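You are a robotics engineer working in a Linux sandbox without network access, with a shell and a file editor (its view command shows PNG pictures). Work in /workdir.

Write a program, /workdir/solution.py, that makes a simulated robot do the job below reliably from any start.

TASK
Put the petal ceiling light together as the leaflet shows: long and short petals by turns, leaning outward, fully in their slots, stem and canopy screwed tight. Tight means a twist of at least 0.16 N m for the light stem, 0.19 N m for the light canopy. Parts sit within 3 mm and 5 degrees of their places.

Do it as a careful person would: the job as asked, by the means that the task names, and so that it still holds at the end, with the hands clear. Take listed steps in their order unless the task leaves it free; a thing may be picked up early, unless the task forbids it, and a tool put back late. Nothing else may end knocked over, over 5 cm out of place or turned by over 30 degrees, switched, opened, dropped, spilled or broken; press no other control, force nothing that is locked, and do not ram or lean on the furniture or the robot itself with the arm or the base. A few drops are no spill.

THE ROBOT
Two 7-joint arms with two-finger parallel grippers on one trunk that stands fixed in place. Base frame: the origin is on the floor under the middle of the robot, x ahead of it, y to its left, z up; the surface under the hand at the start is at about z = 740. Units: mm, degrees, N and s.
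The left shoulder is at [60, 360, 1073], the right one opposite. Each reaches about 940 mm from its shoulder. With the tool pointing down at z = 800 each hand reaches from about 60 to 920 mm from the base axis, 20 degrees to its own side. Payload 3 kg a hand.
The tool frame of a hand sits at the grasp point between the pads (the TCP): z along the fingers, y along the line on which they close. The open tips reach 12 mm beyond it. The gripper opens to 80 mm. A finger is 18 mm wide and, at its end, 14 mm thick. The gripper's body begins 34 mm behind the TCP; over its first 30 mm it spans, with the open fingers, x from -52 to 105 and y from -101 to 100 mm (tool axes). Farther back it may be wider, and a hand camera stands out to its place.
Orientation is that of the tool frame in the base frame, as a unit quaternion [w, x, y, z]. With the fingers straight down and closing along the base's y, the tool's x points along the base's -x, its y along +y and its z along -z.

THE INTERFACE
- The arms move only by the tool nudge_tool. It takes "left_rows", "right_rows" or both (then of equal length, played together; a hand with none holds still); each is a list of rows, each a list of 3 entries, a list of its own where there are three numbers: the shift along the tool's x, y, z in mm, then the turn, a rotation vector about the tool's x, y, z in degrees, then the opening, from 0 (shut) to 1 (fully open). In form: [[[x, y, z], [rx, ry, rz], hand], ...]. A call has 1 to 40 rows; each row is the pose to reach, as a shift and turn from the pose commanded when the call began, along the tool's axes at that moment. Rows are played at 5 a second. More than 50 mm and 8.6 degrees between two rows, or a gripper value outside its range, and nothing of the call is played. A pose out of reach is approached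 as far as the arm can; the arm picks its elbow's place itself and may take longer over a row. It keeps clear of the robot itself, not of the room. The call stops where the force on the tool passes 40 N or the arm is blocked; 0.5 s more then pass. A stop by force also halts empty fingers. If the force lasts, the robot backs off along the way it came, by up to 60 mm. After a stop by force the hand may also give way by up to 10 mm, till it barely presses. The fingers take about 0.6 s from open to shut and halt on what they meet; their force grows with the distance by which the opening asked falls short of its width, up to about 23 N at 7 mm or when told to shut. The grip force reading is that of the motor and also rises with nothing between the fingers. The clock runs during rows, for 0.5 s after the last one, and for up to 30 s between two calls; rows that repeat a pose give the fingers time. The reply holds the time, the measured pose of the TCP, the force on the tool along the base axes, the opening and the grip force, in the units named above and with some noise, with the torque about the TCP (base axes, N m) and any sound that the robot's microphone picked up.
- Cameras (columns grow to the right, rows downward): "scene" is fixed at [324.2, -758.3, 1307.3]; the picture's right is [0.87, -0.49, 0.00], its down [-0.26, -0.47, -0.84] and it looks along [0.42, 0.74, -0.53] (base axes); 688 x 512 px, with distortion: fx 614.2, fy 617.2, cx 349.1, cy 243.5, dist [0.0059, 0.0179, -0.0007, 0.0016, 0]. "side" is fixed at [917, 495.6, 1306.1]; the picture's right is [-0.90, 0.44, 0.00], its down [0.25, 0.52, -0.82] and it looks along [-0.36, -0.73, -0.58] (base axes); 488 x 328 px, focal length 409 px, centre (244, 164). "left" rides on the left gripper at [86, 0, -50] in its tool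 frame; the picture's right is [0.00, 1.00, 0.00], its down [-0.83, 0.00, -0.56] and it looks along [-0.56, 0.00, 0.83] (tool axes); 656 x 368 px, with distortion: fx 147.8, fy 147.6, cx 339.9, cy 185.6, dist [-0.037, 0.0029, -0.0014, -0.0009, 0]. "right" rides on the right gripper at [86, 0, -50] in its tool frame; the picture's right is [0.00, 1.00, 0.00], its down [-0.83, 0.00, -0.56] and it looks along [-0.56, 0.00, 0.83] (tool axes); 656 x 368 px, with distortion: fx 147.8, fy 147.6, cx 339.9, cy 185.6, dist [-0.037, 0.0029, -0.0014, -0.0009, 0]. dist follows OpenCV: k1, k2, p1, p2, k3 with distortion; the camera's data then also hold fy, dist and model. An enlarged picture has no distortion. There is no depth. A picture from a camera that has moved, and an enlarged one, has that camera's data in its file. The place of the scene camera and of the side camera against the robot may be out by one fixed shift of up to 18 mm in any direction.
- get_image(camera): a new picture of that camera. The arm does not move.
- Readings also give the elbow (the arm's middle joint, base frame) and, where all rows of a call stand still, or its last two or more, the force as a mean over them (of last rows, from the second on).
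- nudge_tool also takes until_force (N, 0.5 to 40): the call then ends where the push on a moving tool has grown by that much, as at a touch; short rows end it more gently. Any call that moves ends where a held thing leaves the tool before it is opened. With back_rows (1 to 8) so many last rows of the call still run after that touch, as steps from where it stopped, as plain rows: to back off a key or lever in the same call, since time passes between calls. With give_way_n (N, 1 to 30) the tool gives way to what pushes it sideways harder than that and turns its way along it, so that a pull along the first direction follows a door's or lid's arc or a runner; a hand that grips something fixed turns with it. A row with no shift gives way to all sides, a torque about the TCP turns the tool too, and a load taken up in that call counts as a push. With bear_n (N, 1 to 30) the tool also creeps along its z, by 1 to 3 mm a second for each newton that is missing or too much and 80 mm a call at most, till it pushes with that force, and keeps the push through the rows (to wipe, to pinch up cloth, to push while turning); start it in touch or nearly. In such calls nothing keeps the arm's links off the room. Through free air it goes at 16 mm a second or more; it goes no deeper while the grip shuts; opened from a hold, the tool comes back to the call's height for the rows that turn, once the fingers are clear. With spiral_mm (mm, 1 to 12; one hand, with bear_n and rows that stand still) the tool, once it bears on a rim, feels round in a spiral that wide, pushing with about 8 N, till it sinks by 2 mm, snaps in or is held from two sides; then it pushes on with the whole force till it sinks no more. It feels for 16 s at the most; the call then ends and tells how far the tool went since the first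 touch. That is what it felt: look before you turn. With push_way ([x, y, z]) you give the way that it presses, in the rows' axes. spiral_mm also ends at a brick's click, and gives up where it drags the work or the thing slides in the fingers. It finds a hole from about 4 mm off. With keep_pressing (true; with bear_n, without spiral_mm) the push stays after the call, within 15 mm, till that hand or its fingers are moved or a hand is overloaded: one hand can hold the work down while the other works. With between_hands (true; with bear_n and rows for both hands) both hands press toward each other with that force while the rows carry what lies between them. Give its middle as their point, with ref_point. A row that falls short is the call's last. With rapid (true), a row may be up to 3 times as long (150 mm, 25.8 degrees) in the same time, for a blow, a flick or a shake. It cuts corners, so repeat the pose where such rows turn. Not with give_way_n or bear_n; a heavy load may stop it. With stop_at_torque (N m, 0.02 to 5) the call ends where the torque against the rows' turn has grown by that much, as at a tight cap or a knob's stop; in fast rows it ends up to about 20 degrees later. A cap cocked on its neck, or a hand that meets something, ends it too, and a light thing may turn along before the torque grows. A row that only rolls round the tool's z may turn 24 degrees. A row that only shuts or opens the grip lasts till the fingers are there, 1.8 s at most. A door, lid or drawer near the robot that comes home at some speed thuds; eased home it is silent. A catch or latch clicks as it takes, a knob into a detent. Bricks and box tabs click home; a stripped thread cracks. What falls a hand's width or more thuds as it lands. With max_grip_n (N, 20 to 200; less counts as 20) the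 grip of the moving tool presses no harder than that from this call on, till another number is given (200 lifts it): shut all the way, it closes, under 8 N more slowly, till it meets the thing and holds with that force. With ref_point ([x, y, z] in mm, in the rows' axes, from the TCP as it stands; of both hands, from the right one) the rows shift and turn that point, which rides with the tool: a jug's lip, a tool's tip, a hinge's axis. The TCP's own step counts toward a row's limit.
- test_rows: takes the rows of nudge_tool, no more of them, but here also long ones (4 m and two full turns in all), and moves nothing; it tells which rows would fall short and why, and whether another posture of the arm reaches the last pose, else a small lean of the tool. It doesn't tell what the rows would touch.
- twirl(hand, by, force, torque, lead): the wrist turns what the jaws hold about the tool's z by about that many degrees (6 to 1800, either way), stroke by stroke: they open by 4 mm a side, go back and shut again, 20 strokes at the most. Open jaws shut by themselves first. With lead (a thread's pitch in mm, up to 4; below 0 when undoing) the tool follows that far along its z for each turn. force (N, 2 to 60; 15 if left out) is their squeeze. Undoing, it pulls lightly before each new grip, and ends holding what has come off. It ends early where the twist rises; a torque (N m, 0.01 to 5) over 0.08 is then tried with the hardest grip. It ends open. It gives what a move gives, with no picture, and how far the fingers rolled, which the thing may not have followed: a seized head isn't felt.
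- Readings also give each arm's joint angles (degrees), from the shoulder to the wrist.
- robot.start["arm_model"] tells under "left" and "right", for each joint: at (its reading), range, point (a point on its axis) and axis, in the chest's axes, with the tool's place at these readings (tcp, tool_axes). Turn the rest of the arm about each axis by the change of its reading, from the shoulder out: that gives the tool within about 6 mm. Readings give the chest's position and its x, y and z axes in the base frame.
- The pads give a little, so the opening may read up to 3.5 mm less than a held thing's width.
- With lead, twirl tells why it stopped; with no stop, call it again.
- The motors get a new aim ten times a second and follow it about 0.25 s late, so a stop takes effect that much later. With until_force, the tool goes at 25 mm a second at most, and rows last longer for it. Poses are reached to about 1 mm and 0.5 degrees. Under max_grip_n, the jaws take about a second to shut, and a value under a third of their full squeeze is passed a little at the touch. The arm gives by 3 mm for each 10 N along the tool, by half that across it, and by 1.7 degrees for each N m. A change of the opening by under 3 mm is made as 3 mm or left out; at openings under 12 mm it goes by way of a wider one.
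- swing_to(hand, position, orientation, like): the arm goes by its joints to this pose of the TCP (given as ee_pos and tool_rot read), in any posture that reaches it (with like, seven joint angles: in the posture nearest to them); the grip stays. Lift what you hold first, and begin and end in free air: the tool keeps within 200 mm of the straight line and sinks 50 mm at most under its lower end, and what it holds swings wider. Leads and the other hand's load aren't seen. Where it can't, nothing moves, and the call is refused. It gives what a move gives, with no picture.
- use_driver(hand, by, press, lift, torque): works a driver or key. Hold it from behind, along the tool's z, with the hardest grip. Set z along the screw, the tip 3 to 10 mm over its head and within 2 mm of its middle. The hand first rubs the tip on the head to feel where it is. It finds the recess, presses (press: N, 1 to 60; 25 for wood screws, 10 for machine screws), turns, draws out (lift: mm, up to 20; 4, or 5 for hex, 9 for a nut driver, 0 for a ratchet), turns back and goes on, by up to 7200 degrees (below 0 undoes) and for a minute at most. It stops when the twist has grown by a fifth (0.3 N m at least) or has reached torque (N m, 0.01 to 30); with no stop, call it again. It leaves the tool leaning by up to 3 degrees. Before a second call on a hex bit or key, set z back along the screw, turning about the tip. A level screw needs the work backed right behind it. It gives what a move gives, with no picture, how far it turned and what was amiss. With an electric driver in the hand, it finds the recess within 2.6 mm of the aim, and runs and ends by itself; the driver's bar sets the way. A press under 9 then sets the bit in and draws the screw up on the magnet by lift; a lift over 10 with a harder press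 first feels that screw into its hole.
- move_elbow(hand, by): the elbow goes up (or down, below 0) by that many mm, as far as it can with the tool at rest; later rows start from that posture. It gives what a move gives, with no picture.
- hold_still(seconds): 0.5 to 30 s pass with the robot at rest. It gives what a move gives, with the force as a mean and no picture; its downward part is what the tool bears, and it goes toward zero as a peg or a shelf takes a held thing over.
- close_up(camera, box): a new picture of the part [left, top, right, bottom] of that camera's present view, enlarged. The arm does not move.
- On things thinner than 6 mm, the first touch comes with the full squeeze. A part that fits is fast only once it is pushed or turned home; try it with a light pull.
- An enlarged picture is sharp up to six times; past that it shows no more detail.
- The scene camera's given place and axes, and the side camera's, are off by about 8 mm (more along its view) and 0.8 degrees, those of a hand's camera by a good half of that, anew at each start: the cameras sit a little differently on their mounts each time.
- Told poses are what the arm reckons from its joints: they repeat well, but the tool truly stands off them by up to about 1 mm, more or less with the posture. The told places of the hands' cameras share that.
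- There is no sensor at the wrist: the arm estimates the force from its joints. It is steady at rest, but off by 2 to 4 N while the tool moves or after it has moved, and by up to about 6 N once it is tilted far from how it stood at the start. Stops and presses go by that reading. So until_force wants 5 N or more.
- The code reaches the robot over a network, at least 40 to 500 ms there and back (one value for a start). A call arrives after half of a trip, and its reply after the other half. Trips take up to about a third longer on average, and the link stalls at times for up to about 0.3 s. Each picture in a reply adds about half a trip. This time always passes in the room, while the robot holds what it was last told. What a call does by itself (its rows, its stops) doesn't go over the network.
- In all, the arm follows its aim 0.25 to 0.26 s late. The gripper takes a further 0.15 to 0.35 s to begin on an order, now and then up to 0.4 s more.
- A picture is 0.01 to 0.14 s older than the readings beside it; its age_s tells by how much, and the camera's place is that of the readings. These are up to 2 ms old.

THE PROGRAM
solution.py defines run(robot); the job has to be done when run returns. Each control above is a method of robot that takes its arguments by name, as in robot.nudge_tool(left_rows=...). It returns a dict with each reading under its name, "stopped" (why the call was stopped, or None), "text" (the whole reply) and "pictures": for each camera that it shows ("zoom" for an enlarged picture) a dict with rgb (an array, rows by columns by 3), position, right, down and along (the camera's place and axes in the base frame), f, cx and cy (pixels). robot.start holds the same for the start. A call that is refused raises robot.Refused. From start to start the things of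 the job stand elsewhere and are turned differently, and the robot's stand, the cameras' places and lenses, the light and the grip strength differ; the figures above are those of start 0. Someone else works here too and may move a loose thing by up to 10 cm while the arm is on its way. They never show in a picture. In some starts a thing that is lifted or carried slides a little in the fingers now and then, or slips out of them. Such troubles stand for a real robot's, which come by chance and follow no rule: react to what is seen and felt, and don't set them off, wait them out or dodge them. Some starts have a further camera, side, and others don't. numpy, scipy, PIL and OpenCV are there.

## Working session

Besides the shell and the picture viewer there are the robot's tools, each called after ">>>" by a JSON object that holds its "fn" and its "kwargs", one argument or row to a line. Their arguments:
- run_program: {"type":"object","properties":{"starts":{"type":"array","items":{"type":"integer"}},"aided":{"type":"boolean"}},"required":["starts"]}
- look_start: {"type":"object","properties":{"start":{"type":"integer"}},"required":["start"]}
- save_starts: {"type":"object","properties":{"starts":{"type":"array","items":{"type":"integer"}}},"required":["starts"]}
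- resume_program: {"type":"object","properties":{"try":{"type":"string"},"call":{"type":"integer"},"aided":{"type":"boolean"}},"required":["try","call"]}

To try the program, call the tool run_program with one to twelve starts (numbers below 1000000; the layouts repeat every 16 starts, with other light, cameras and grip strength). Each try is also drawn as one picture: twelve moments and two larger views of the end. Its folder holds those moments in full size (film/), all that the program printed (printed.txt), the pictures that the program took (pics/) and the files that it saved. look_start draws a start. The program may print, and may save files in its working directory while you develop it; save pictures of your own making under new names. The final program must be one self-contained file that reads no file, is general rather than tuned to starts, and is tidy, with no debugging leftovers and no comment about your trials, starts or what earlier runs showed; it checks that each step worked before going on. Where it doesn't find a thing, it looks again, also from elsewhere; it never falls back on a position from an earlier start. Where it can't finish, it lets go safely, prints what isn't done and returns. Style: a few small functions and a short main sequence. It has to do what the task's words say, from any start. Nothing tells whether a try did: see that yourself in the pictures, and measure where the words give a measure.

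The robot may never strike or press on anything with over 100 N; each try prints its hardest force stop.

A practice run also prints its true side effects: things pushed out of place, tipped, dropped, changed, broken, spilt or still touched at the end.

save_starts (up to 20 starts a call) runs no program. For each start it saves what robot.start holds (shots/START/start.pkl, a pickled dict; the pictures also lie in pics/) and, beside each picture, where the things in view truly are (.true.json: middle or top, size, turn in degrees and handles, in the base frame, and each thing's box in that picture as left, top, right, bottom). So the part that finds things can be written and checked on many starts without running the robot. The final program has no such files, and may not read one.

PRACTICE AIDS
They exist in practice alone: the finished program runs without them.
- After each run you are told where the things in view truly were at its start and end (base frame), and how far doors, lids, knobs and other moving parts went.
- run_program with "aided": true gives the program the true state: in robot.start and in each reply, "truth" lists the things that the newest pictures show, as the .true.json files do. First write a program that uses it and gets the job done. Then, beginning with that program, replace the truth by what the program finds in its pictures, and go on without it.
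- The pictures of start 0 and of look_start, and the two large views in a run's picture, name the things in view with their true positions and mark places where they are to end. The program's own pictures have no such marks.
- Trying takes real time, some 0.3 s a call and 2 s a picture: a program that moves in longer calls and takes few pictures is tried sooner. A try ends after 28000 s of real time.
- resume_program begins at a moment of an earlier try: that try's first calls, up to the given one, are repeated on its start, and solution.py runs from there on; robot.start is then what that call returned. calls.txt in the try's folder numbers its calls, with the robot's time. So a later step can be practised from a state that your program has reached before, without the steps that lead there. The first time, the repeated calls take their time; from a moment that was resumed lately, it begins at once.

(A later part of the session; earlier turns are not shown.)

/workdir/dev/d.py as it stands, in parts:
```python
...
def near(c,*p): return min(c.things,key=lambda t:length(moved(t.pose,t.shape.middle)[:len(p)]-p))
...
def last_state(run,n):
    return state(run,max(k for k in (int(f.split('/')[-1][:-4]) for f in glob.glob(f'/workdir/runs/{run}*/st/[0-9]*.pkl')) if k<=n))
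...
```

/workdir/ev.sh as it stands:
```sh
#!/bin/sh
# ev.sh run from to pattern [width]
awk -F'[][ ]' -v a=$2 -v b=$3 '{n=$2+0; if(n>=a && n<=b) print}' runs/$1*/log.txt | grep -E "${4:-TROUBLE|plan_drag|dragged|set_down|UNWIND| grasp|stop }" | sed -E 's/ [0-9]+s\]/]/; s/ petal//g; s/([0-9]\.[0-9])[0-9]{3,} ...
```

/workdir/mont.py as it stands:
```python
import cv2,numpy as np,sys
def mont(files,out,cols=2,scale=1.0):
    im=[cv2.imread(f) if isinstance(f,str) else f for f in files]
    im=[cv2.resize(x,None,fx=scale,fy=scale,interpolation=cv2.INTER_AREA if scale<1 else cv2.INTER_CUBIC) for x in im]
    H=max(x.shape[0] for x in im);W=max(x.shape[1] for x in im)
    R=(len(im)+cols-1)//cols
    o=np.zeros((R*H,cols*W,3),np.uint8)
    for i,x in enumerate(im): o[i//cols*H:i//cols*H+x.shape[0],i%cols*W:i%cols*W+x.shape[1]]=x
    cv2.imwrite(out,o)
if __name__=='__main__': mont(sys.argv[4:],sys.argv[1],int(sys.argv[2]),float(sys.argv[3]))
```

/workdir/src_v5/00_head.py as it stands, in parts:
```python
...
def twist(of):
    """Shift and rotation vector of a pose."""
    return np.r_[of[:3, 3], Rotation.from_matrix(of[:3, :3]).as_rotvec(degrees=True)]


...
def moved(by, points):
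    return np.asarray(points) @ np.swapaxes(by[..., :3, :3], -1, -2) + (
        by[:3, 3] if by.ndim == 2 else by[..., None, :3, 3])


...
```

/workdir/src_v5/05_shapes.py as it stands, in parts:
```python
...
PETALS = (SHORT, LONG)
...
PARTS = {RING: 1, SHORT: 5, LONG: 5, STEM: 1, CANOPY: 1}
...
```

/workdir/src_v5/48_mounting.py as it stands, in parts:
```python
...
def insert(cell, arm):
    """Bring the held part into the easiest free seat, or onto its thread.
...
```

>>> {"fn": "run_program", "kwargs": {
  "starts": [160,162,164,168,169,170,171,175]
}}

```text
start 160: the program ran to its end; ended at 2076 s after 986 calls; force stops 0; side effects: none; picture: runs/036_start160/film.png
truly, at the start (base frame, mm): ceiling light hub middle [644.0, -115.0, 772.0], turned 76.0 degrees; long brass petal middle [551.0, -275.0, 746.0], turned -162.0 degrees; long brass petal middle [578.0, -435.0, 813.0], turned -83.0 degrees; long brass petal middle [721.0, -270.0, 746.0], turned 125.0 degrees; long brass petal middle [701.0, -420.0, 813.0], turned -83.0 degrees; long brass petal middle [763.0, -412.0, 813.0], turned -83.0 degrees; short copper petal middle [798.0, 116.0, 751.0], turned 39.0 degrees; short copper petal middle [747.0, 22.0, 797.0], turned 90.0 degrees; short copper petal middle [702.0, 171.0, 746.0], turned -155.0 degrees; short copper petal middle [655.0, 119.0, 746.0], turned 151.0 degrees; short copper petal middle [503.0, -10.0, 746.0], turned -78.0 degrees; opal light ring middle [482.0, -194.0, 755.0], turned 76.0 degrees; light stem middle [790.0, -180.0, 817.0], turned 90.0 degrees; light canopy middle [790.0, -260.0, 766.0], turned 90.0 degrees; brass petal block middle [639.0, -419.0, 751.0], turned -83.0 degrees; miniature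 lamp middle [635.0, 175.0, 757.0], turned -94.0 degrees
truly, at the end (base frame, mm): ceiling light hub middle [642.0, -121.0, 772.0], turned 63.0 degrees; long brass petal middle [567.0, -108.0, 818.0], turned 171.0 degrees; long brass petal middle [710.0, -87.0, 818.0], turned 27.0 degrees; long brass petal middle [607.0, -189.0, 818.0], turned -117.0 degrees; long brass petal middle [631.0, -46.0, 818.0], turned 99.0 degrees; long brass petal middle [696.0, -175.0, 818.0], turned -45.0 degrees; short copper petal middle [707.0, -131.0, 801.0], turned -9.0 degrees; short copper petal middle [673.0, -63.0, 801.0], turned 63.0 degrees; short copper petal middle [596.0, -74.0, 801.0], turned 135.0 degrees; short copper petal middle [583.0, -150.0, 801.0], turned -153.0 degrees; short copper petal middle [652.0, -186.0, 801.0], turned -81.0 degrees; opal light ring middle [642.0, -121.0, 781.0], turned 51.0 degrees; light stem middle [642.0, -121.0, 865.0], turned 88.0 degrees; light canopy middle [642.0, -121.0, 944.0], turned -93.0 degrees
calls 986 elb22 t2076 cpu442 mem403 [1, 5, 5, 1, 1] []

start 162: the program ran to its end; ended at 1966 s after 948 calls; force stops 0; side effects: none; picture: runs/036_start162/film.png
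truly, at the start (base frame, mm): ceiling light hub middle [590.0, -123.0, 772.0], turned 21.0 degrees; long brass petal middle [460.0, -277.0, 756.0], turned 115.0 degrees; long brass petal middle [599.0, -462.0, 748.0], turned -135.0 degrees; long brass petal middle [706.0, -303.0, 746.0], turned -172.0 degrees; long brass petal middle [775.0, -396.0, 813.0], turned -85.0 degrees; long brass petal middle [837.0, -391.0, 813.0], turned -85.0 degrees; short copper petal middle [779.0, 24.0, 797.0], turned 85.0 degrees; short copper petal middle [690.0, -103.0, 746.0], turned -67.0 degrees; short copper petal middle [656.0, 34.0, 797.0], turned 85.0 degrees; short copper petal middle [594.0, 40.0, 797.0], turned 85.0 degrees; short copper petal middle [478.0, 72.0, 746.0], turned -106.0 degrees; opal light ring middle [833.0, -112.0, 763.0], turned 92.0 degrees; light stem middle [836.0, -191.0, 817.0], turned 92.0 degrees; light canopy middle [840.0, -258.0, 766.0], turned -156.0 degrees; miniature lamp middle [685.0, 175.0, 757.0], turned -94.0 degrees; miniature yellow cushion middle [615.0, 275.0, 753.0], turned -91.0 degrees
truly, at the end (base frame, mm): ceiling light hub middle [592.0, -125.0, 772.0], turned 13.0 degrees; long brass petal middle [643.0, -68.0, 818.0], turned 49.0 degrees; long brass petal middle [585.0, -201.0, 818.0], turned -95.0 degrees; long brass petal middle [518.0, -142.0, 818.0], turned -167.0 degrees; long brass petal middle [662.0, -155.0, 818.0], turned -23.0 degrees; long brass petal middle [553.0, -60.0, 818.0], turned 121.0 degrees; short copper petal middle [549.0, -175.0, 801.0], turned -131.0 degrees; short copper petal middle [532.0, -99.0, 801.0], turned 157.0 degrees; short copper petal middle [598.0, -60.0, 801.0], turned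 85.0 degrees; short copper petal middle [626.0, -182.0, 801.0], turned -59.0 degrees; short copper petal middle [657.0, -111.0, 801.0], turned 13.0 degrees; opal light ring middle [592.0, -126.0, 781.0], turned -91.0 degrees; light stem middle [592.0, -125.0, 865.0], turned 66.0 degrees; light canopy middle [592.0, -125.0, 944.0], turned 131.0 degrees
calls 948 elb17 t1966 cpu360 mem372 [1, 5, 5, 1, 1] []

start 164: the program ran to its end; ended at 2140 s after 953 calls; force stops 0; side effects: none; picture: runs/036_start164/film.png
truly, at the start (base frame, mm): ceiling light hub middle [516.0, -128.0, 772.0], turned 106.0 degrees; long brass petal middle [384.0, -315.0, 746.0], turned -52.0 degrees; long brass petal middle [623.0, -392.0, 813.0], turned -90.0 degrees; long brass petal middle [669.0, -240.0, 756.0], turned 100.0 degrees; long brass petal middle [747.0, -392.0, 813.0], turned -90.0 degrees; long brass petal middle [809.0, -392.0, 813.0], turned -90.0 degrees; short copper petal middle [833.0, 104.0, 748.0], turned 109.0 degrees; short copper petal middle [661.0, -80.0, 746.0], turned -12.0 degrees; short copper petal middle [685.0, 22.0, 797.0], turned 90.0 degrees; short copper petal middle [623.0, 22.0, 797.0], turned 90.0 degrees; short copper petal middle [398.0, 52.0, 746.0], turned -83.0 degrees; opal light ring middle [671.0, -133.0, 755.0], turned -17.0 degrees; light stem middle [795.0, -163.0, 817.0], turned 90.0 degrees; light canopy middle [795.0, -243.0, 766.0], turned 90.0 degrees; miniature lamp middle [635.0, 175.0, 757.0], turned -94.0 degrees; miniature plant middle [705.0, 165.0, 764.0], turned -83.0 degrees
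truly, at the end (base frame, mm): ceiling light hub middle [516.0, -127.0, 772.0], turned 99.0 degrees; long brass petal middle [448.0, -162.0, 818.0], turned -153.0 degrees; long brass petal middle [550.0, -59.0, 818.0], turned 63.0 degrees; long brass petal middle [461.0, -73.0, 818.0], turned 135.0 degrees; long brass petal middle [591.0, -139.0, 818.0], turned -9.0 degrees; long brass petal middle [528.0, -202.0, 818.0], turned -81.0 degrees; short copper petal middle [506.0, -62.0, 801.0], turned 99.0 degrees; short copper petal middle [574.0, -97.0, 801.0], turned 27.0 degrees; short copper petal middle [486.0, -186.0, 801.0], turned -117.0 degrees; short copper petal middle [450.0, -117.0, 801.0], turned 171.0 degrees; short copper petal middle [563.0, -173.0, 801.0], turned -45.0 degrees; opal light ring middle [516.0, -127.0, 781.0], turned -146.0 degrees; light stem middle [516.0, -127.0, 865.0], turned 115.0 degrees; light canopy middle [516.0, -127.0, 944.0], turned 27.0 degrees
calls 953 elb13 t2140 cpu428 mem455 [1, 5, 5, 1, 1] []

start 168: the program ran to its end; ended at 1910 s after 898 calls; force stops 0; side effects: none; picture: runs/036_start168/film.png
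truly, at the start (base frame, mm): ceiling light hub middle [578.0, -37.0, 772.0], turned -71.0 degrees; long brass petal middle [595.0, -325.0, 747.0], turned -145.0 degrees; long brass petal middle [570.0, -274.0, 813.0], turned -84.0 degrees; long brass petal middle [631.0, -267.0, 813.0], turned -84.0 degrees; long brass petal middle [800.0, -410.0, 746.0], turned -12.0 degrees; long brass petal middle [755.0, -254.0, 813.0], turned -84.0 degrees; short copper petal middle [809.0, 172.0, 797.0], turned 90.0 degrees; short copper petal middle [675.0, 65.0, 746.0], turned 31.0 degrees; short copper petal middle [685.0, 172.0, 797.0], turned 90.0 degrees; short copper petal middle [623.0, 172.0, 797.0], turned 90.0 degrees; short copper petal middle [453.0, 137.0, 746.0], turned -93.0 degrees; opal light ring middle [696.0, -101.0, 755.0], turned 12.0 degrees; light stem middle [790.0, -30.0, 817.0], turned 90.0 degrees; light canopy middle [790.0, -110.0, 766.0], turned 90.0 degrees; miniature lamp middle [635.0, 325.0, 757.0], turned -94.0 degrees; copper petal block middle [685.0, 175.0, 751.0], turned 90.0 degrees
truly, at the end (base frame, mm): ceiling light hub middle [576.0, -33.0, 772.0], turned -81.0 degrees; long brass petal middle [501.0, -21.0, 818.0], turned 171.0 degrees; long brass petal middle [564.0, 42.0, 818.0], turned 99.0 degrees; long brass petal middle [630.0, -88.0, 818.0], turned -45.0 degrees; long brass petal middle [644.0, 1.0, 818.0], turned 27.0 degrees; long brass petal middle [542.0, -101.0, 818.0], turned -117.0 degrees; short copper petal middle [641.0, -44.0, 801.0], turned -9.0 degrees; short copper petal middle [586.0, -99.0, 801.0], turned -81.0 degrees; short copper petal middle [517.0, -63.0, 801.0], turned -153.0 degrees;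 short copper petal middle [607.0, 25.0, 801.0], turned 63.0 degrees; short copper petal middle [530.0, 14.0, 801.0], turned 135.0 degrees; opal light ring middle [576.0, -34.0, 781.0], turned -127.0 degrees; light stem middle [576.0, -33.0, 865.0], turned -102.0 degrees; light canopy middle [576.0, -33.0, 944.0], turned 78.0 degrees; miniature orange cushion middle [555.0, 500.0, 753.0], turned -92.0 degrees; miniature yellow cushion middle [565.0, 425.0, 753.0], turned -91.0 degrees
calls 898 elb10 t1910 cpu406 mem427 [1, 5, 5, 1, 1] []

start 169: the program ran to its end; ended at 2855 s after 1115 calls; force stops 0; side effects: none; picture: runs/036_start169/film.png
truly, at the start (base frame, mm): ceiling light hub middle [555.0, -32.0, 772.0], turned 11.0 degrees; long brass petal middle [414.0, -184.0, 746.0], turned 121.0 degrees; long brass petal middle [623.0, -192.0, 813.0], turned -90.0 degrees; long brass petal middle [659.0, -46.0, 748.0], turned -110.0 degrees; long brass petal middle [747.0, -192.0, 813.0], turned -90.0 degrees; long brass petal middle [733.0, -341.0, 746.0], turned -131.0 degrees; short copper petal middle [855.0, 322.0, 746.0], turned 176.0 degrees; short copper petal middle [723.0, 211.0, 797.0], turned 92.0 degrees; short copper petal middle [651.0, 112.0, 746.0], turned -45.0 degrees; short copper petal middle [552.0, 94.0, 746.0], turned -26.0 degrees; short copper petal middle [456.0, 155.0, 746.0], turned -124.0 degrees; opal light ring middle [517.0, 323.0, 755.0], turned 55.0 degrees; light stem middle [790.0, 20.0, 817.0], turned 90.0 degrees; light canopy middle [774.0, -79.0, 766.0], turned 177.0 degrees; copper petal block middle [661.0, 212.0, 751.0], turned 92.0 degrees; miniature lamp middle [635.0, 375.0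, 757.0], turned -94.0 degrees
truly, at the end (base frame, mm): ceiling light hub middle [555.0, -32.0, 772.0], turned 2.0 degrees; long brass petal middle [614.0, 15.0, 818.0], turned 38.0 degrees; long brass petal middle [528.0, 40.0, 818.0], turned 110.0 degrees; long brass petal middle [618.0, -74.0, 818.0], turned -34.0 degrees; long brass petal middle [479.0, -35.0, 818.0], turned -178.0 degrees; long brass petal middle [534.0, -105.0, 818.0], turned -106.0 degrees; short copper petal middle [500.0, 5.0, 801.0], turned 146.0 degrees; short copper petal middle [503.0, -73.0, 801.0], turned -142.0 degrees; short copper petal middle [621.0, -29.0, 801.0], turned 2.0 degrees; short copper petal middle [578.0, -94.0, 801.0], turned -70.0 degrees; short copper petal middle [573.0, 32.0, 801.0], turned 74.0 degrees; opal light ring middle [555.0, -32.0, 781.0], turned 56.0 degrees; light stem middle [555.0, -32.0, 865.0], turned -83.0 degrees; light canopy middle [555.0, -32.0, 944.0], turned 79.0 degrees; miniature orange cushion middle [555.0, 550.0, 753.0], turned -92.0 degrees; miniature yellow cushion middle [565.0, 475.0, 753.0], turned -91.0 degrees
calls 1115 elb16 t2855 cpu527 mem439 [1, 5, 5, 1, 1] ['732:long petal slipped from between fingers', '790:long petal is not seen in left hand', '803:long petal is not seen in left hand', '816:long petal is not seen in left hand', '828:long petal is not seen in left hand', '831:long petal could not be passed on']

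start 170: the program ran to its end; ended at 1373 s after 553 calls; force stops 0; side effects: none; picture: runs/036_start170/film.png
truly, at the start (base frame, mm): ceiling light hub middle [592.0, -42.0, 772.0], turned -127.0 degrees; long brass petal middle [441.0, -98.0, 746.0], turned -101.0 degrees; long brass petal middle [656.0, -281.0, 813.0], turned -91.0 degrees; long brass petal middle [718.0, -282.0, 813.0], turned -91.0 degrees; long brass petal middle [780.0, -283.0, 813.0], turned -91.0 degrees; long brass petal middle [842.0, -285.0, 813.0], turned -91.0 degrees; short copper petal middle [937.0, 260.0, 752.0], turned -159.0 degrees; short copper petal middle [781.0, 211.0, 773.0], turned 73.0 degrees; short copper petal middle [653.0, 140.0, 748.0], turned 171.0 degrees; short copper petal middle [638.0, 220.0, 797.0], turned 91.0 degrees; short copper petal middle [581.0, 122.0, 746.0], turned -134.0 degrees; opal light ring middle [719.0, -72.0, 755.0], turned 148.0 degrees; light stem middle [826.0, -64.0, 817.0], turned 94.0 degrees; light canopy middle [831.0, -144.0, 766.0], turned 94.0 degrees; brass petal block middle [718.0, -274.0, 751.0], turned -91.0 degrees; miniature lamp middle [685.0, 325.0, 757.0], turned -94.0 degrees
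truly, at the end (base frame, mm): ceiling light hub middle [592.0, -42.0, 772.0], turned -127.0 degrees; long brass petal middle [441.0, -98.0, 746.0], turned -101.0 degrees; long brass petal middle [656.0, -281.0, 813.0], turned -91.0 degrees; long brass petal middle [718.0, -282.0, 813.0], turned -91.0 degrees; long brass petal middle [780.0, -283.0, 813.0], turned -91.0 degrees; long brass petal middle [842.0, -285.0, 813.0], turned -91.0 degrees; short copper petal middle [937.0, 260.0, 752.0], turned -159.0 degrees; short copper petal middle [655.0, -64.0, 801.0], turned -19.0 degrees; short copper petal middle [632.0, 10.0, 801.0], turned 53.0 degrees; short copper petal middle [529.0, -62.0, 801.0], turned -163.0 degrees; short copper petal middle [591.0, -108.0, 801.0], turned -91.0 degrees; opal light ring middle [593.0, -43.0, 781.0], turned -30.0 degrees; light stem middle [826.0, -64.0, 817.0], turned 94.0 degrees; light canopy middle [831.0, -144.0, 766.0], turned 94.0 degrees
 'too many'

calls 553 elb26 t1373 cpu576 mem382 [1, 4, 0, 0, 0] ['472:no grasp is free on short petal', '476:short petal cannot be looked at', '486:no grasp is free on short petal', '489:short petal cannot be looked at', '498:no grasp is free on short petal', '501:short petal cannot be looked at', '511:no grasp is free on short petal', '514:short petal cannot be looked at', '524:no grasp is free on short petal', '527:short petal cannot be looked at', '537:no grasp is free on short petal', '540:short petal cannot be looked at']

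start 171: the program ran to its end; ended at 2315 s after 983 calls; force stops 0; side effects: none; picture: runs/036_start171/film.png
truly, at the start (base frame, mm): ceiling light hub middle [537.0, -43.0, 772.0], turned 169.0 degrees; long brass petal middle [407.0, -125.0, 746.0], turned 108.0 degrees; long brass petal middle [623.0, -242.0, 813.0], turned -90.0 degrees; long brass petal middle [685.0, -242.0, 813.0], turned -90.0 degrees; long brass petal middle [747.0, -242.0, 813.0], turned -90.0 degrees; long brass petal middle [809.0, -242.0, 813.0], turned -90.0 degrees; short copper petal middle [816.0, 281.0, 748.0], turned 126.0 degrees; short copper petal middle [747.0, 172.0, 797.0], turned 90.0 degrees; short copper petal middle [700.0, 281.0, 751.0], turned 85.0 degrees; short copper petal middle [583.0, 235.0, 748.0], turned 41.0 degrees; short copper petal middle [440.0, 176.0, 748.0], turned -118.0 degrees; opal light ring middle [651.0, -78.0, 755.0], turned -115.0 degrees; light stem middle [753.0, -25.0, 817.0], turned 93.0 degrees; light canopy middle [757.0, -105.0, 766.0], turned 93.0 degrees; miniature lamp middle [635.0, 325.0, 757.0], turned -94.0 degrees; copper petal block middle [685.0, 175.0, 751.0], turned 90.0 degrees
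truly, at the end (base frame, mm): ceiling light hub middle [534.0, -46.0, 772.0], turned 149.0 degrees; long brass petal middle [477.0, -96.0, 818.0], turned -139.0 degrees; long brass petal middle [564.0, -116.0, 818.0], turned -67.0 degrees; long brass petal middle [551.0, 29.0, 818.0], turned 77.0 degrees; long brass petal middle [610.0, -39.0, 818.0], turned 5.0 degrees; long brass petal middle [469.0, -7.0, 818.0], turned 149.0 degrees; short copper petal middle [509.0, 15.0, 801.0], turned 113.0 degrees; short copper petal middle [584.0, -2.0, 801.0], turned 41.0 degrees; short copper petal middle [591.0, -79.0, 801.0], turned -31.0 degrees; short copper petal middle [519.0, -110.0, 801.0], turned -103.0 degrees; short copper petal middle [468.0, -52.0, 801.0], turned -175.0 degrees; opal light ring middle [535.0, -45.0, 781.0], turned 11.0 degrees; light stem middle [534.0, -46.0, 865.0], turned 23.0 degrees; light canopy middle [534.0, -46.0, 944.0], turned 74.0 degrees; miniature orange cushion middle [555.0, 500.0, 753.0], turned -92.0 degrees; miniature yellow cushion middle [565.0, 425.0, 753.0], turned -91.0 degrees
calls 983 elb19 t2314 cpu432 mem412 [1, 5, 5, 1, 1] []

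start 175: the program ran to its end; ended at 5648 s after 3060 calls; force stops 0; side effects: none; picture: runs/036_start175/film.png
truly, at the start (base frame, mm): ceiling light hub middle [677.0, 33.0, 772.0], turned 15.0 degrees; long brass petal middle [515.0, -335.0, 748.0], turned -141.0 degrees; long brass petal middle [521.0, -268.0, 813.0], turned -82.0 degrees; long brass petal middle [518.0, -206.0, 753.0], turned 64.0 degrees; long brass petal middle [644.0, -252.0, 813.0], turned -82.0 degrees; long brass petal middle [705.0, -244.0, 813.0], turned -82.0 degrees; short copper petal middle [809.0, 172.0, 797.0], turned 90.0 degrees; short copper petal middle [747.0, 172.0, 797.0], turned 90.0 degrees; short copper petal middle [685.0, 172.0, 797.0], turned 90.0 degrees; short copper petal middle [623.0, 172.0, 797.0], turned 90.0 degrees; short copper petal middle [450.0, 12.0, 746.0], turned -119.0 degrees; opal light ring middle [538.0, 285.0, 755.0], turned -135.0 degrees; light stem middle [791.0, -30.0, 817.0], turned 89.0 degrees; light canopy middle [766.0, -100.0, 766.0], turned -125.0 degrees; brass petal block middle [581.0, -252.0, 751.0], turned -82.0 degrees; miniature lamp middle [635.0, 325.0, 757.0], turned -94.0 degrees
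truly, at the end (base frame, mm): ceiling light hub middle [677.0, 33.0, 772.0], turned 15.0 degrees; long brass petal middle [537.0, -348.0, 748.0], turned 71.0 degrees; long brass petal middle [603.0, 13.0, 818.0], turned -165.0 degrees; long brass petal middle [724.0, 93.0, 818.0], turned 51.0 degrees; long brass petal middle [672.0, -43.0, 818.0], turned -93.0 degrees; long brass petal middle [635.0, 97.0, 818.0], turned 123.0 degrees; short copper petal middle [740.0, 50.0, 801.0], turned 15.0 degrees; short copper petal middle [680.0, 99.0, 801.0], turned 87.0 degrees; short copper petal middle [635.0, -18.0, 801.0], turned -129.0 degrees; short copper petal middle [615.0, 57.0, 801.0], turned 159.0 degrees; short copper petal middle [712.0, -22.0, 801.0], turned -57.0 degrees; opal light ring middle [677.0, 34.0, 781.0], turned -115.0 degrees; light stem middle [698.0, -420.0, 809.0], turned 29.0 degrees; light canopy middle [766.0, -100.0, 766.0], turned -125.0 degrees; brass petal block middle [585.0, -222.0, 751.0], turned -94.0 degrees; miniature orange cushion middle [555.0, 500.0, 753.0], turned -92.0 degrees
 'too many'

calls 3060 elb64 t5648 cpu1652 mem445 [1, 5, 4, 0, 0] ['717:long petal slipped from between fingers', '730:long petal is not where it was', '1744:long petal is not in right hand', '2764:long petal is not in right hand', '2855:long petal slipped from between fingers', '2872:long petal slipped from between fingers', '2889:long petal slipped from between fingers', '2905:long petal slipped from between fingers', '2922:long petal slipped from between fingers', '2938:long petal slipped from between fingers', '2983:long petal slipped from between fingers', '2998:long petal slipped from between fingers']
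```

```bash
cd /workdir && ./ev.sh 036_start170 0 560 'TROUBLE|chose|stock|plan_drag|dragged|grasp|^\[[0-9]* [0-9]*s\]     ' 200 | head -50
```

```text
[94] stock cpu86 hub:1 rack:2 board:1 leaflet:2 ring:1 stem:1 canopy:1 short:5 long:5 clutter 53140
[94] ring[720 -71 755] stem[826 -65 817] canopy[832 -144 765] short[654 141 747] short[936 260 753] short[581 123 745] short[781 212 772] short[638 220 796] long[442 -97 745] long[658 -280 812] long[7
[94] chose mount ring[720 -71 755] right
[99] grasp Fw48/62@23 tilt0 c0.1 0.2
[130] chose mount short[638 220 796] left
[140] grasp Fw2/22@79 tilt6 c0.1 0.2
[178] chose mount short[581 123 745] left
[183] grasp w39/51@47 tilt0 c0.3 4.4
[250] chose mount short[781 212 772] left
[259] grasp w13/25@-9 tilt3 c0.0 4.6
[321] chose mount short[654 141 747] left
[333] grasp w39/51@51 tilt42 c9.9 20.8
[333] plan_drag left short[652 141 747] 20.8 [0.76, -0.47, -0.45] [-100.5 -58. ] open 0.0 at [712.8 166.6 742. ] [0. -0. -1.] swing 0.0
[355] dragged [-10.1 3.9 0.8] [-0. -1. -1.] s0.99
[357] chose mount short[642 145 748] left
[362] plan_drag left short[642 145 748] inf [0.75, -0.48, -0.46] [-93.5 -54. ] open 0.0 at [672. 159.5 749.8] [-0.1 -0. -1. ] swing 0.0
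[386] dragged [-92.3 -57.6 -2. ] [25. 15. 1.] s0.99
[388] chose mount short[550 87 746] right
[399] grasp w39/51@47 tilt0 c0.3 4.7
[464] chose mount short[936 260 753] left
[472] plan_drag left short[936 261 751] inf [0.48, 0.85, -0.22] None
[472] TROUBLE Trouble no grasp is free on the short
[472] chose mount short[936 261 751] right
[476] TROUBLE Trouble the short cannot be looked at
[476] chose mount short[936 261 751] left
[486] plan_drag left short[936 260 751] inf [0.48, 0.85, -0.22] None
[486] TROUBLE Trouble no grasp is free on the short
[486] chose mount short[936 260 751] right
[489] TROUBLE Trouble the short cannot be looked at
[489] chose mount short[936 260 751] left
[498] plan_drag left short[936 260 751] inf [0.48, 0.85, -0.22] None
[498] TROUBLE Trouble no grasp is free on the short
[498] chose mount short[936 260 751] right
[501] TROUBLE Trouble the short cannot be looked at
[501] chose mount short[936 260 751] left
[511] plan_drag left short[936 260 751] inf [0.48, 0.85, -0.22] None
[511] TROUBLE Trouble no grasp is free on the short
[511] chose mount short[936 260 751] right
[514] TROUBLE Trouble the short cannot be looked at
[514] chose mount short[936 260 751] left
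[524] plan_drag left short[936 260 751] inf [0.48, 0.85, -0.22] None
[524] TROUBLE Trouble no grasp is free on the short
[524] chose mount short[936 260 751] right
[527] TROUBLE Trouble the short cannot be looked at
[527] chose mount short[936 260 751] left
[537] plan_drag left short[936 260 751] inf [0.48, 0.85, -0.22] None
[537] TROUBLE Trouble no grasp is free on the short
[537] chose mount short[936 260 751] right
[540] TROUBLE Trouble the short cannot be looked at
[540] chose mount short[936 260 751] left
```

```bash
cd /workdir && ./ev.sh 036_start175 560 3100 'TROUBLE|chose|stock|plan_drag|dragged|grasp|set_down' 150 | sed 's/ petal//g' | head -120
```

```text
[565] grasp w48/60@69 tilt0 c0.3 4.4
[662] chose move_aside stem[792 -30 818] right
[672] grasp w22/36@119 tilt15 c1.0 5.5
[684] set_down stem[794 -30 971]
[698] chose mount long[517 -334 747] right
[703] grasp w43/55@38 tilt36 c7.6 14.5
[703] plan_drag right long[517 -335 748] 14.5 [0.74, 0.52, -0.44] None
[717] TROUBLE Trouble the long slipped from between the fingers
[717] chose mount long[517 -335 748] left
[730] TROUBLE Lost the long is not where it was
[774] stock cpu19 hub:1 rack:2 board:1 leaflet:2 ring:1 stem:1 canopy:1 short:5 long:5 clutter 71394
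[774] chose mount long[536 -316 745] right
[783] grasp w43/55@42 tilt0 c0.9 5.1
[888] set_down long[580 -209 854]
[895] chose mount long[561 -400 746] right
[900] grasp w48/60@69 tilt0 c0.3 4.4
[1002] set_down long[585 -212 857]
[1011] chose mount long[560 -400 746] right
[1016] grasp w45/57@50 tilt0 c0.7 4.8
[1120] set_down long[585 -210 859]
[1128] chose mount long[560 -399 746] right
[1133] grasp w13/25@-15 tilt0 c1.1 5.3
[1242] set_down long[580 -208 854]
[1250] chose mount long[560 -400 747] right
[1255] grasp w38/50@31 tilt0 c1.2 5.6
[1359] set_down long[586 -212 857]
[1370] chose mount long[561 -400 746] right
[1375] grasp w33/45@21 tilt0 c1.5 5.9
[1479] set_down long[580 -209 853]
[1488] chose mount long[560 -400 746] right
[1493] grasp w48/60@69 tilt0 c0.3 7.4
[1596] set_down long[579 -208 854]
[1604] chose mount long[560 -400 746] right
[1609] grasp w45/57@50 tilt0 c0.7 7.8
[1716] set_down long[585 -210 858]
[1727] chose mount long[560 -400 746] right
[1732] grasp w27/39@9 tilt30 c2.4 8.0
[1744] TROUBLE Lost the long is not in the right hand
[1787] stock cpu18 hub:1 rack:2 board:1 leaflet:2 ring:1 stem:1 canopy:1 short:5 long:5 clutter 58718
[1787] chose mount long[552 -297 760] right
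[1796] grasp w13/25@-10 tilt2 c0.6 4.7
[1904] set_down long[579 -208 854]
[1914] chose mount long[561 -400 746] right
[1919] grasp w48/60@69 tilt0 c0.3 4.4
[2022] set_down long[585 -212 857]
[2033] chose mount long[560 -400 746] right
[2038] grasp w45/57@50 tilt0 c0.7 4.8
[2144] set_down long[580 -208 854]
[2155] chose mount long[560 -400 746] right
[2160] grasp w13/25@-15 tilt0 c1.1 5.3
[2265] set_down long[586 -213 857]
[2275] chose mount long[560 -400 747] right
[2280] grasp w38/50@31 tilt0 c1.2 5.6
[2383] set_down long[584 -211 858]
[2394] chose mount long[560 -401 746] right
[2399] grasp w33/45@21 tilt0 c1.5 5.9
[2503] set_down long[580 -208 855]
[2514] chose mount long[559 -400 746] right
[2518] grasp w48/60@69 tilt0 c0.3 7.4
[2620] set_down long[579 -207 856]
[2629] chose mount long[560 -400 746] right
[2634] grasp w45/57@50 tilt0 c0.7 7.8
[2738] set_down long[580 -208 855]
[2746] chose mount long[560 -401 746] right
[2751] grasp w27/39@9 tilt30 c2.4 8.0
[2764] TROUBLE Lost the long is not in the right hand
[2807] stock cpu17 hub:1 rack:2 board:1 leaflet:2 ring:1 stem:1 canopy:1 short:5 long:5 clutter 63203
[2807] chose mount long[609 -359 747] right
[2816] grasp w48/60@68 tilt29 c10.0 15.6
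[2816] plan_drag right long[609 -359 748] 15.6 [0.74, -0.52, -0.44] [-102.4 27.4] open 0.0 at [652.2 -367.4 742. ] [-0. 0. -1.] swing -0.0
[2838] dragged [-53.6 -14.5 0.6] [-1. 0. 10.] s0.87
[2840] chose mount long[555 -374 748] right
[2845] grasp w47/59@61 tilt29 c7.4 12.4
[2845] plan_drag right long[555 -373 748] 12.4 [0.74, -0.52, -0.43] None
[2855] TROUBLE Trouble the long slipped from between the fingers
[2855] chose mount long[555 -373 748] right
[2861] grasp w43/55@41 tilt28 c4.8 9.5
[2861] plan_drag right long[552 -399 748] 9.5 [0.74, 0.51, -0.44] None
[2872] TROUBLE Trouble the long slipped from between the fingers
[2872] chose mount long[552 -399 748] right
[2877] grasp w45/57@52 tilt29 c7.3 12.6
[2877] plan_drag right long[566 -372 747] 12.6 [0.73, -0.52, -0.43] None
[2889] TROUBLE Trouble the long slipped from between the fingers
[2889] chose mount long[566 -373 748] right
[2894] grasp w47/59@61 tilt29 c7.4 12.5
[2894] plan_drag right long[558 -400 748] 12.5 [0.74, 0.52, -0.44] None
[2905] TROUBLE Trouble the long slipped from between the fingers
[2905] chose mount long[558 -400 748] right
[2910] grasp w45/57@52 tilt29 c7.3 12.9
[2910] plan_drag right long[579 -381 748] 12.9 [0.73, -0.52, -0.44] None
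[2922] TROUBLE Trouble the long slipped from between the fingers
[2922] chose mount long[579 -381 748] right
[2927] grasp w43/50@41 tilt29 c6.8 12.3
[2927] plan_drag right long[574 -409 748] 12.3 [0.74, 0.52, -0.44] None
[2938] TROUBLE Trouble the long slipped from between the fingers
[2938] chose mount long[574 -410 748] right
[2943] grasp w45/57@50 tilt19 c10.4 16.1
[2943] plan_drag right long[592 -387 748] 16.1 [0.73, -0.52, -0.43] [-61. 105.7] open 0.0 at [639.7 -454.3 742. ] [-0. -0.1 -1. ] swing 16.0
[2964] dragged [3.9 53.3 -0.9] [0. 0. 11.] s0.92
[2966] chose mount long[596 -334 747] right
[2971] grasp w43/55@43 tilt29 c7.3 13.0
[2971] plan_drag right long[596 -334 747] 13.0 [0.73, -0.53, -0.43] None
[2983] TROUBLE Trouble the long slipped from between the fingers
[2983] chose mount long[596 -335 748] right
[2988] grasp w43/50@41 tilt19 c6.8 13.0
[2988] plan_drag right long[595 -368 748] 13.0 [0.74, 0.51, -0.44] None
[2998] TROUBLE Trouble the long slipped from between the fingers
[2998] chose mount long[595 -368 748] right
[3003] grasp w43/55@41 tilt19 c10.6 16.3
[3003] plan_drag right long[613 -341 748] 16.3 [0.74, -0.52, -0.44] [-102.4 27.4] open 0.0 at [665. -368.4 742. ] [-0. 0. -1.] swing 0.0
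[3025] dragged [-84.5 1.4 -0.2] [-1. 0. -21.] s0.96
[3027] chose mount long[528 -339 748] right
[3032] grasp w45/57@52 tilt29 c7.3 12.6
[3032] plan_drag right long[528 -339 748] 12.6 [0.73, -0.53, -0.44] None
[3045] TROUBLE Trouble the long slipped from between the fingers
[3045] chose mount long[528 -340 748] right
[3050] grasp w43/50@41 tilt29 c6.8 12.4
[3050] plan_drag right long[511 -363 748] 12.4 [0.73, 0.52, -0.43] None
[3060] TROUBLE Trouble the long slipped from between the fingers
```

```bash
cd /workdir/dev && cat > t34.py <<'EOF'
from d import *
from scipy.spatial import ConvexHull
for sh in PETALS:
    H=ConvexHull(sh.vertices); com=sh.skin.mean(0); seen=[]
    for s,e in zip(H.simplices,H.equations):
        n=e[:3]; p=com-(n@com+e[3])*n
        if any(n@m>.999 for m in seen): continue
        pts=sh.vertices[abs(sh.vertices@n+e[3])<.15]
        B=np.linalg.svd(n[None])[2][1:]; 
        try: h=ConvexHull(pts@B.T)
        except Exception: continue
        m=-(h.equations[:,:2]@(B@p)+h.equations[:,2]).max()
        if m>-.5:
            seen.append(n); z=-(sh.vertices@n+e[3]); Z=z.reshape(sh.sections.shape[:2])
            print(sh.name,'up',-n,'margin',round(m,1),'com h',round(-(n@com+e[3]),1),'mid',round(-(n@sh.middle+e[3]),1))
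            if n[1]<=0.01: print('   y+ edge',Z[:,2:4].mean(1).round(1),'\n   spine  ',Z[:,[1,4]].mean(1).round(1),'\n   y- edge',Z[:,[0,5]].mean(1).round(1))
EOF
python3 t34.py; cd ..; ./ev.sh 036_start175 783 895 '.' 150 | sed 's/ petal//g' | grep -v "held left [23]\|held right [23]" | head -50
```

```text
short petal up [-0.88 -0.09  0.47] margin -0.4 com h 6.2 mid 10.9
short petal up [-0.89  0.08  0.46] margin 0.4 com h 6.2 mid 10.9
   y+ edge [ 9.2  9.9 18.4 18.8 16.4  8.9  3.5  3.7  8.5 13.9] 
   spine   [ 8.8  9.4 17.9 16.9 14.3  6.4  0.6  0.6  5.7 12.2] 
   y- edge [ 8.3  8.9 17.4 17.7 14.9  6.8  0.8  0.6  5.8 13.4]
short petal up [ 0.75  0.47 -0.46] margin 0.9 com h 11.8 mid 8.0
   y+ edge [16.1 15.8  7.3  7.2 10.5 17.9 23.6 23.4 16.7  3.5] 
   spine   [13.5 12.8  4.3  5.2  7.1 13.  16.8 15.4  9.9  3.2] 
   y- edge [10.8  9.7  1.2  0.6  1.1  5.5  7.3  4.8  0.5  0.5]
short petal up [-0.82 -0.09  0.56] margin -0.5 com h 6.3 mid 10.4
short petal up [-0.82  0.09  0.56] margin -0.5 com h 6.3 mid 10.4
   y+ edge [ 1.7  2.6 13.1 13.6 12.   6.6  3.7  6.6 13.5 20.4] 
   spine   [ 1.2  2.  12.5 11.5  9.6  3.9  0.6  3.4 10.6 18.8] 
   y- edge [ 0.7  1.5 11.9 12.3 10.2  4.2  0.6  3.1 10.4 19.9]
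short petal up [-0.82  0.    0.57] margin -0.1 com h 6.3 mid 10.4
   y+ edge [ 0.7  1.6 12.2 12.7 10.8  5.2  2.2  5.1 12.3 20.7] 
   spine   [ 0.7  1.6 12.2 11.2  9.4  3.7  0.6  3.6 10.9 19.3] 
   y- edge [ 0.7  1.6 12.2 12.7 10.8  5.2  2.2  5.1 12.3 20.7]
short petal up [ 0.75 -0.47 -0.46] margin 0.7 com h 11.9 mid 8.0
short petal up [ 0.86 -0.   -0.51] margin 4.8 com h 10.8 mid 6.3
   y+ edge [11.5 10.7  1.4  1.   3.3 10.2 14.9 13.7  7.8  0.6] 
   spine   [11.5 10.7  1.4  2.4  4.7 11.7 16.4 15.3  9.3  2. ] 
   y- edge [11.5 10.7  1.4  1.   3.3 10.2 14.9 13.7  7.8  0.6]
long petal up [-0.89  0.06  0.46] margin 0.6 com h 7.7 mid 16.2
   y+ edge [14.9 15.7 24.2 24.4 21.7 11.2  3.5  3.7 10.5 18.6] 
   spine   [14.6 15.3 23.8 22.5 19.7  8.7  0.6  0.6  7.7 17. ] 
   y- edge [14.2 14.9 23.3 23.5 20.5  9.1  0.8  0.6  7.8 18.1]
long petal up [-0.89 -0.06  0.46] margin 0.4 com h 7.7 mid 16.2
long petal up [ 0.74  0.52 -0.44] margin 3.1 com h 15.0 mid 8.1
   y+ edge [16.1 15.9  7.9  7.8 11.4 22.8 30.9 31.  22.3  4.6] 
   spine   [13.2 12.6  4.5  5.6  7.5 15.8 21.3 19.9 12.6  3.7] 
   y- edge [10.4  9.2  1.2  0.7  1.1  6.2  9.2  6.1  0.5  0.5]
long petal up [-0.79  0.    0.61] margin -0.4 com h 8.7 mid 15.7
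   y+ edge [ 0.7  1.6 12.8 13.3 12.1  5.3  2.2  7.5 18.6 31.2] 
   spine   [ 0.7  1.6 12.8 11.7 10.6  3.7  0.6  6.  17.3 29.9] 
   y- edge [ 0.7  1.6 12.8 13.3 12.1  5.3  2.2  7.5 18.6 31.2]
long petal up [ 0.74 -0.52 -0.44] margin 3.0 com h 15.0 mid 8.1
long petal up [ 0.87 -0.   -0.5 ] margin 5.1 com h 14.4 mid 6.2
   y+ edge [11.4 10.6  1.4  1.1  3.5 13.5 20.2 18.8 10.7  0.6] 
   spine   [11.4 10.6  1.4  2.6  5.  14.9 21.7 20.3 12.1  2. ] 
   y- edge [11.4 10.6  1.4  1.1  3.5 13.5 20.2 18.8 10.7  0.6]
[783] locate long[535 -316 746] [0.5 -0.6 -0.1 -0.1 -0.2 -0. ] s0.94
[783] grasp w43/55@42 tilt0 c0.9 5.1
[792] touch left [0. 0.6 0.5] [-0.5, 0.2, 1.2]
[793] closed right 42.2 [-0.6, 0.3, 1.2]
[793] aside [-2.1 -7.7]
[797] held right 0 True [-0.2 1.6 0.2 -0.4 -0.2 -0.4] s0.74 gap42.2
[797] meet Fw2/22@107 tilt51 c3.3 [599.8 -225.6 817.5] giver [-0. 0.9 -0.5] taker [-0.1 -0.8 -0.6]
[800] held right 0 True [0.3 0.8 -0.2 -0.1 0.1 0.1] s0.96 gap42.2
[813] touch left [-0.3 -0.1 0.2] [-0.5, -0.1, 0.4]
[814] closed left 2.6 [-0.3, 0.6, 0.2]
[819] held left 0 True [0.3 -0.3 -0.2 1. -0.7 0.7] s0.78 gap2.6
[819] meet w48/60@71 tilt50 c0.3 [607.6 -232.4 806.1] giver [-0.1 -0.8 -0.6] taker [0.1 0.8 -0.6]
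[821] held left 0 True [-0.3 -0.1 0.1 0.1 0.3 0.2] s0.78 gap2.6
[835] touch left [-0. 0.1 -0.5] [-1.5, -0.2, -0.6]
[836] closed right 46.7 [-3.3, -1.4, -0.6]
[843] held right 0 True [-0.1 -0. -0. 0.1 0.5 -0. ] s0.92 gap46.7
[843] meet Fw2/22@107 tilt49 c3.3 [597. -225. 799.] giver [-0. 0.8 -0.6] taker [-0.2 -0.7 -0.7]
[845] held right 0 True [-0. 0.3 -0.6 -0.2 0.1 -0.1] s0.93 gap46.7
[860] touch left [0.5 -1.1 0.2] [0.9, -2.3, 1.5]
[861] closed left 2.6 [1.0, -0.9, 1.0]
[866] held left 0 True [0.2 0.5 -0.1 -0.1 -0.5 0.2] s0.82 gap2.6
[866] meet w48/60@71 tilt53 c0.3 [596.8 -224.9 799. ] giver [-0.2 -0.7 -0.7] taker [-0. 0.8 -0.6]
[868] held left 0 True [0.1 -0.1 -0.1 -0. 0.1 -0. ] s0.86 gap2.6
[881] touch left [0.1 0. 0.3] [-0.2, -0.6, -1.1]
[882] closed right 46.7 [-2.7, -1.0, -1.4]
[888] held right 0 True [-0.2 -0. 0. -0.2 0.4 -0.2] s0.94 gap46.7
[888] set_down long[580 -209 854]
[893] touch left [1.4 -0.3 -5.6] [-1.2, 0.6, 2.7]
[895] done [('ri', 1), ('sh', 5), ('lo', 4), ('st', 0), ('ca', 0)] cpu411
[895] INSTALL long
[895] chose mount long[561 -400 746] right
```

```bash
cd /workdir && ls runs/036_start170/o | tail -12 | tr '\n' ' '; python3 - <<'EOF'
import sys; sys.path.insert(0,'/workdir/dev')
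from d import *
c=last_state('036_start170',470)
for t in c.things:
    if t.shape not in PARTS: print(t.shape.name,twist(t.pose))
th=near(c,936,260); P=moved(th.pose,th.shape.sections.mean(1)); print(P.round())
import os
f=sorted(glob.glob('/workdir/runs/036_start170/o/04[67]*'))
print(f); mont('/workdir/v/m.png',1,1,*f[-1:]) if 0 else cv2.imwrite('/workdir/v/m.png',cv2.imread(f[-1]))
EOF
```

```text
0443_sh.jpg 0450_hu.jpg 0451_sh.jpg 0463_sh.jpg 0464_hu.jpg 0472_sh.jpg 0486_sh.jpg 0498_sh.jpg 0511_sh.jpg 0524_sh.jpg 0537_sh.jpg 0550_sh.jpg hub [591.78 -41.79 740.     0.     0.    17.24]
rack [ 699.83  223.7   740.28   -0.     -0.   -179.15]
rack [ 719.66 -273.79  740.31    0.     -0.    178.81]
board [826.91 -64.   738.87   0.     0.    94.05]
leaflet [898.95 -34.13 740.    -0.    -0.    -0.07]
leaflet [892.29 499.8  740.     0.     0.     0.12]
[[980. 224. 751.]
 [979. 225. 751.]
 [970. 241. 748.]
 [970. 241. 748.]
 [964. 243. 749.]
 [947. 248. 754.]
 [928. 256. 758.]
 [911. 269. 759.]
 [900. 284. 757.]
 [892. 297. 754.]]
['/workdir/runs/036_start170/o/0463_sh.jpg', '/workdir/runs/036_start170/o/0464_hu.jpg', '/workdir/runs/036_start170/o/0472_sh.jpg']
```

View /workdir/v/m.png

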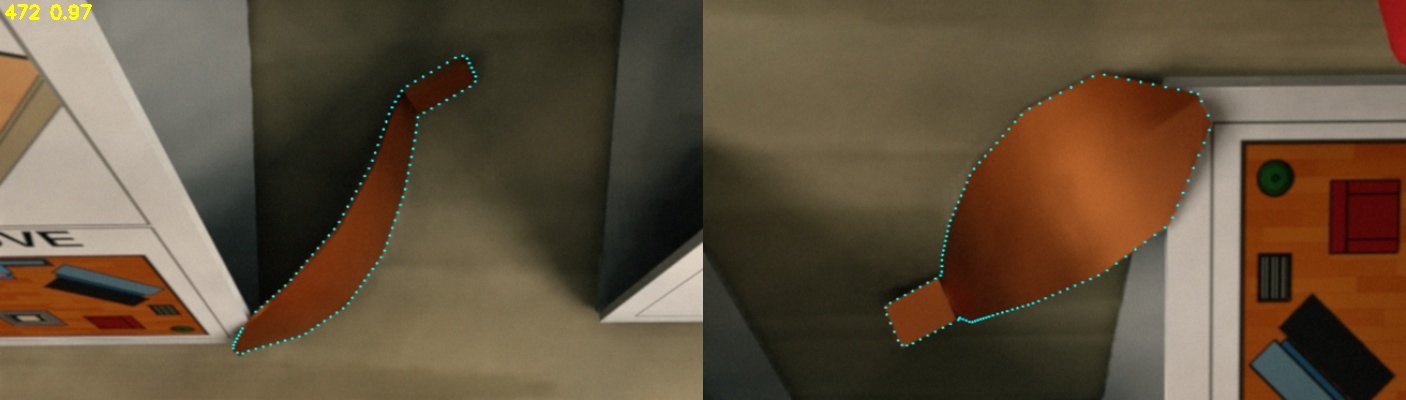

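```bash
cd /workdir && for r in runs/*_start{10,26,58,122}; do echo $r; grep -h "short petal\[9\|short petal\[8[89]" $r/log.txt 2>/dev/null| grep -v "^\[[0-9]* [0-9]*s\]     " | cut -c1-200 | head -6; done; ./ev.sh 029_start122 380 560 'TROUBLE|chose|stock|plan_drag|dragged|grasp|set_down|closed' 170 | sed 's/ petal//g' | head -20
```

```text
runs/013_start10
runs/005_start26
runs/023_start58
[369 769s]  chose mount short petal[937 259 753] left
[374 786s]   locate short petal[937 260 752] [-0.7 -0.9  0.7  1.3 -0.7  1. ] s0.95 truth[-0.1  0.3  0.5]
[374 786s]  plan_drag left short petal[937 260 752] inf [0.47, 0.85, -0.22] [ -5.2 -19.3   0. ] at [53.2 15.9 54. ] [ 0.5 -0.  -0.9]
[393 824s]  chose mount short petal[936 241 746] left
[398 836s]   locate short petal[936 241 746] [ 0.3 -0.1 -0.1 -0.2 -0.1 -0. ] s0.94 truth[ 0.2  0.  -0.1]
[398 836s]  plan_drag left short petal[936 241 746] inf [0.86, -0.0, -0.51] [-17.3 -10.    0. ] at [62.7  9.8 41.9] [ 0.5  0.1 -0.8]
runs/029_start122
[444 927s]  chose mount short petal[936 260 753] left
[450 953s]   locate short petal[936 259 753] [ 0.4 -0.8 -0.5  0.1 -0.6 -0.1] s0.72 truth[ 1.2  0.8 -0.7]
[450 953s]  plan_drag left short petal[936 259 753] inf [0.46, 0.86, -0.21] [  6.2 -23.2] open 0.0 at [893.8 293.6 756.7] [ 0.4 -0.  -0.9] swing 0.0
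[466 1005s]   locate short petal[936 256 748] [-0.  0.  0.  0.  0.  0.] s0.98 truth[-0.7  0.6  0.3]
[468 1008s]  chose mount short petal[936 256 748] left
[472 1023s]   locate short petal[935 257 748] [0.2 0.2 0.5 0.5 0.  0.2] s0.93 truth[-0.3  0.2  0.4]
[383] grasp w13/25@-14 tilt2 c0.0 4.3
[391] closed right 12.0 [-1.4, 0.0, 3.2]
[412] closed left 2.5 [-0.9, -2.2, -1.8]
[444] chose mount short[936 260 753] left
[450] plan_drag left short[936 259 753] inf [0.46, 0.86, -0.21] [6.2 -23.2] open 0.0 at [893.8 293.6 756.7] [0.4 -0. -0.9] swing 0.0
[466] dragged [-0.1 -2.7 -5. ] [-37. 18. 12.] s0.98 T[-0.7 0.6 0.3]
[468] chose mount short[936 256 748] left
[472] plan_drag left short[935 257 748] inf [0.81, 0.32, -0.49] [-12. -20.8] open 80.0 at [907.9 279.7 746. ] [0.4 -0.2 -0.9] swing -0.0
[490] dragged [-10.6 -20.2 -0.9] [-19. 8. 8.] s0.87 T[0.3 -0.6 -0.7]
[490] chose mount short[925 237 747] left
[494] grasp w37/49@37 tilt30 c2.3 13.9
[494] plan_drag left short[925 236 747] 13.9 [0.86, 0.0, -0.5] [-11.6 -3.1] open 0.0 at [904. 255.1 746. ] [0.5 0. -0.9] swing 0.0
[513] dragged [-9. -22.5 0.4] [27. -9. 1.] s0.88 T[-0.1 0.1 0.8]
[515] chose mount short[916 214 747] right
[517] TROUBLE Trouble the short cannot be looked at
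[517] chose mount short[916 214 747] left
[523] plan_drag left short[916 214 748] inf [0.75, 0.49, -0.45] [-10.4 -6. ] open 0.0 at [877.6 235.1 746. ] [0.4 0.1 -0.9] swing -0.0
[539] dragged [-10.1 -5.7 -0. ] [-55. 17. -2.] s0.95 T[-0.1 -0.2 0.2]
[541] chose mount short[906 208 748] left
[545] plan_drag left short[906 209 748] inf [0.75, -0.48, -0.46] [0. 18.] open 0.0 at [862.6 213.6 746. ] [0.3 0.1 -0.9] swing -0.0
```

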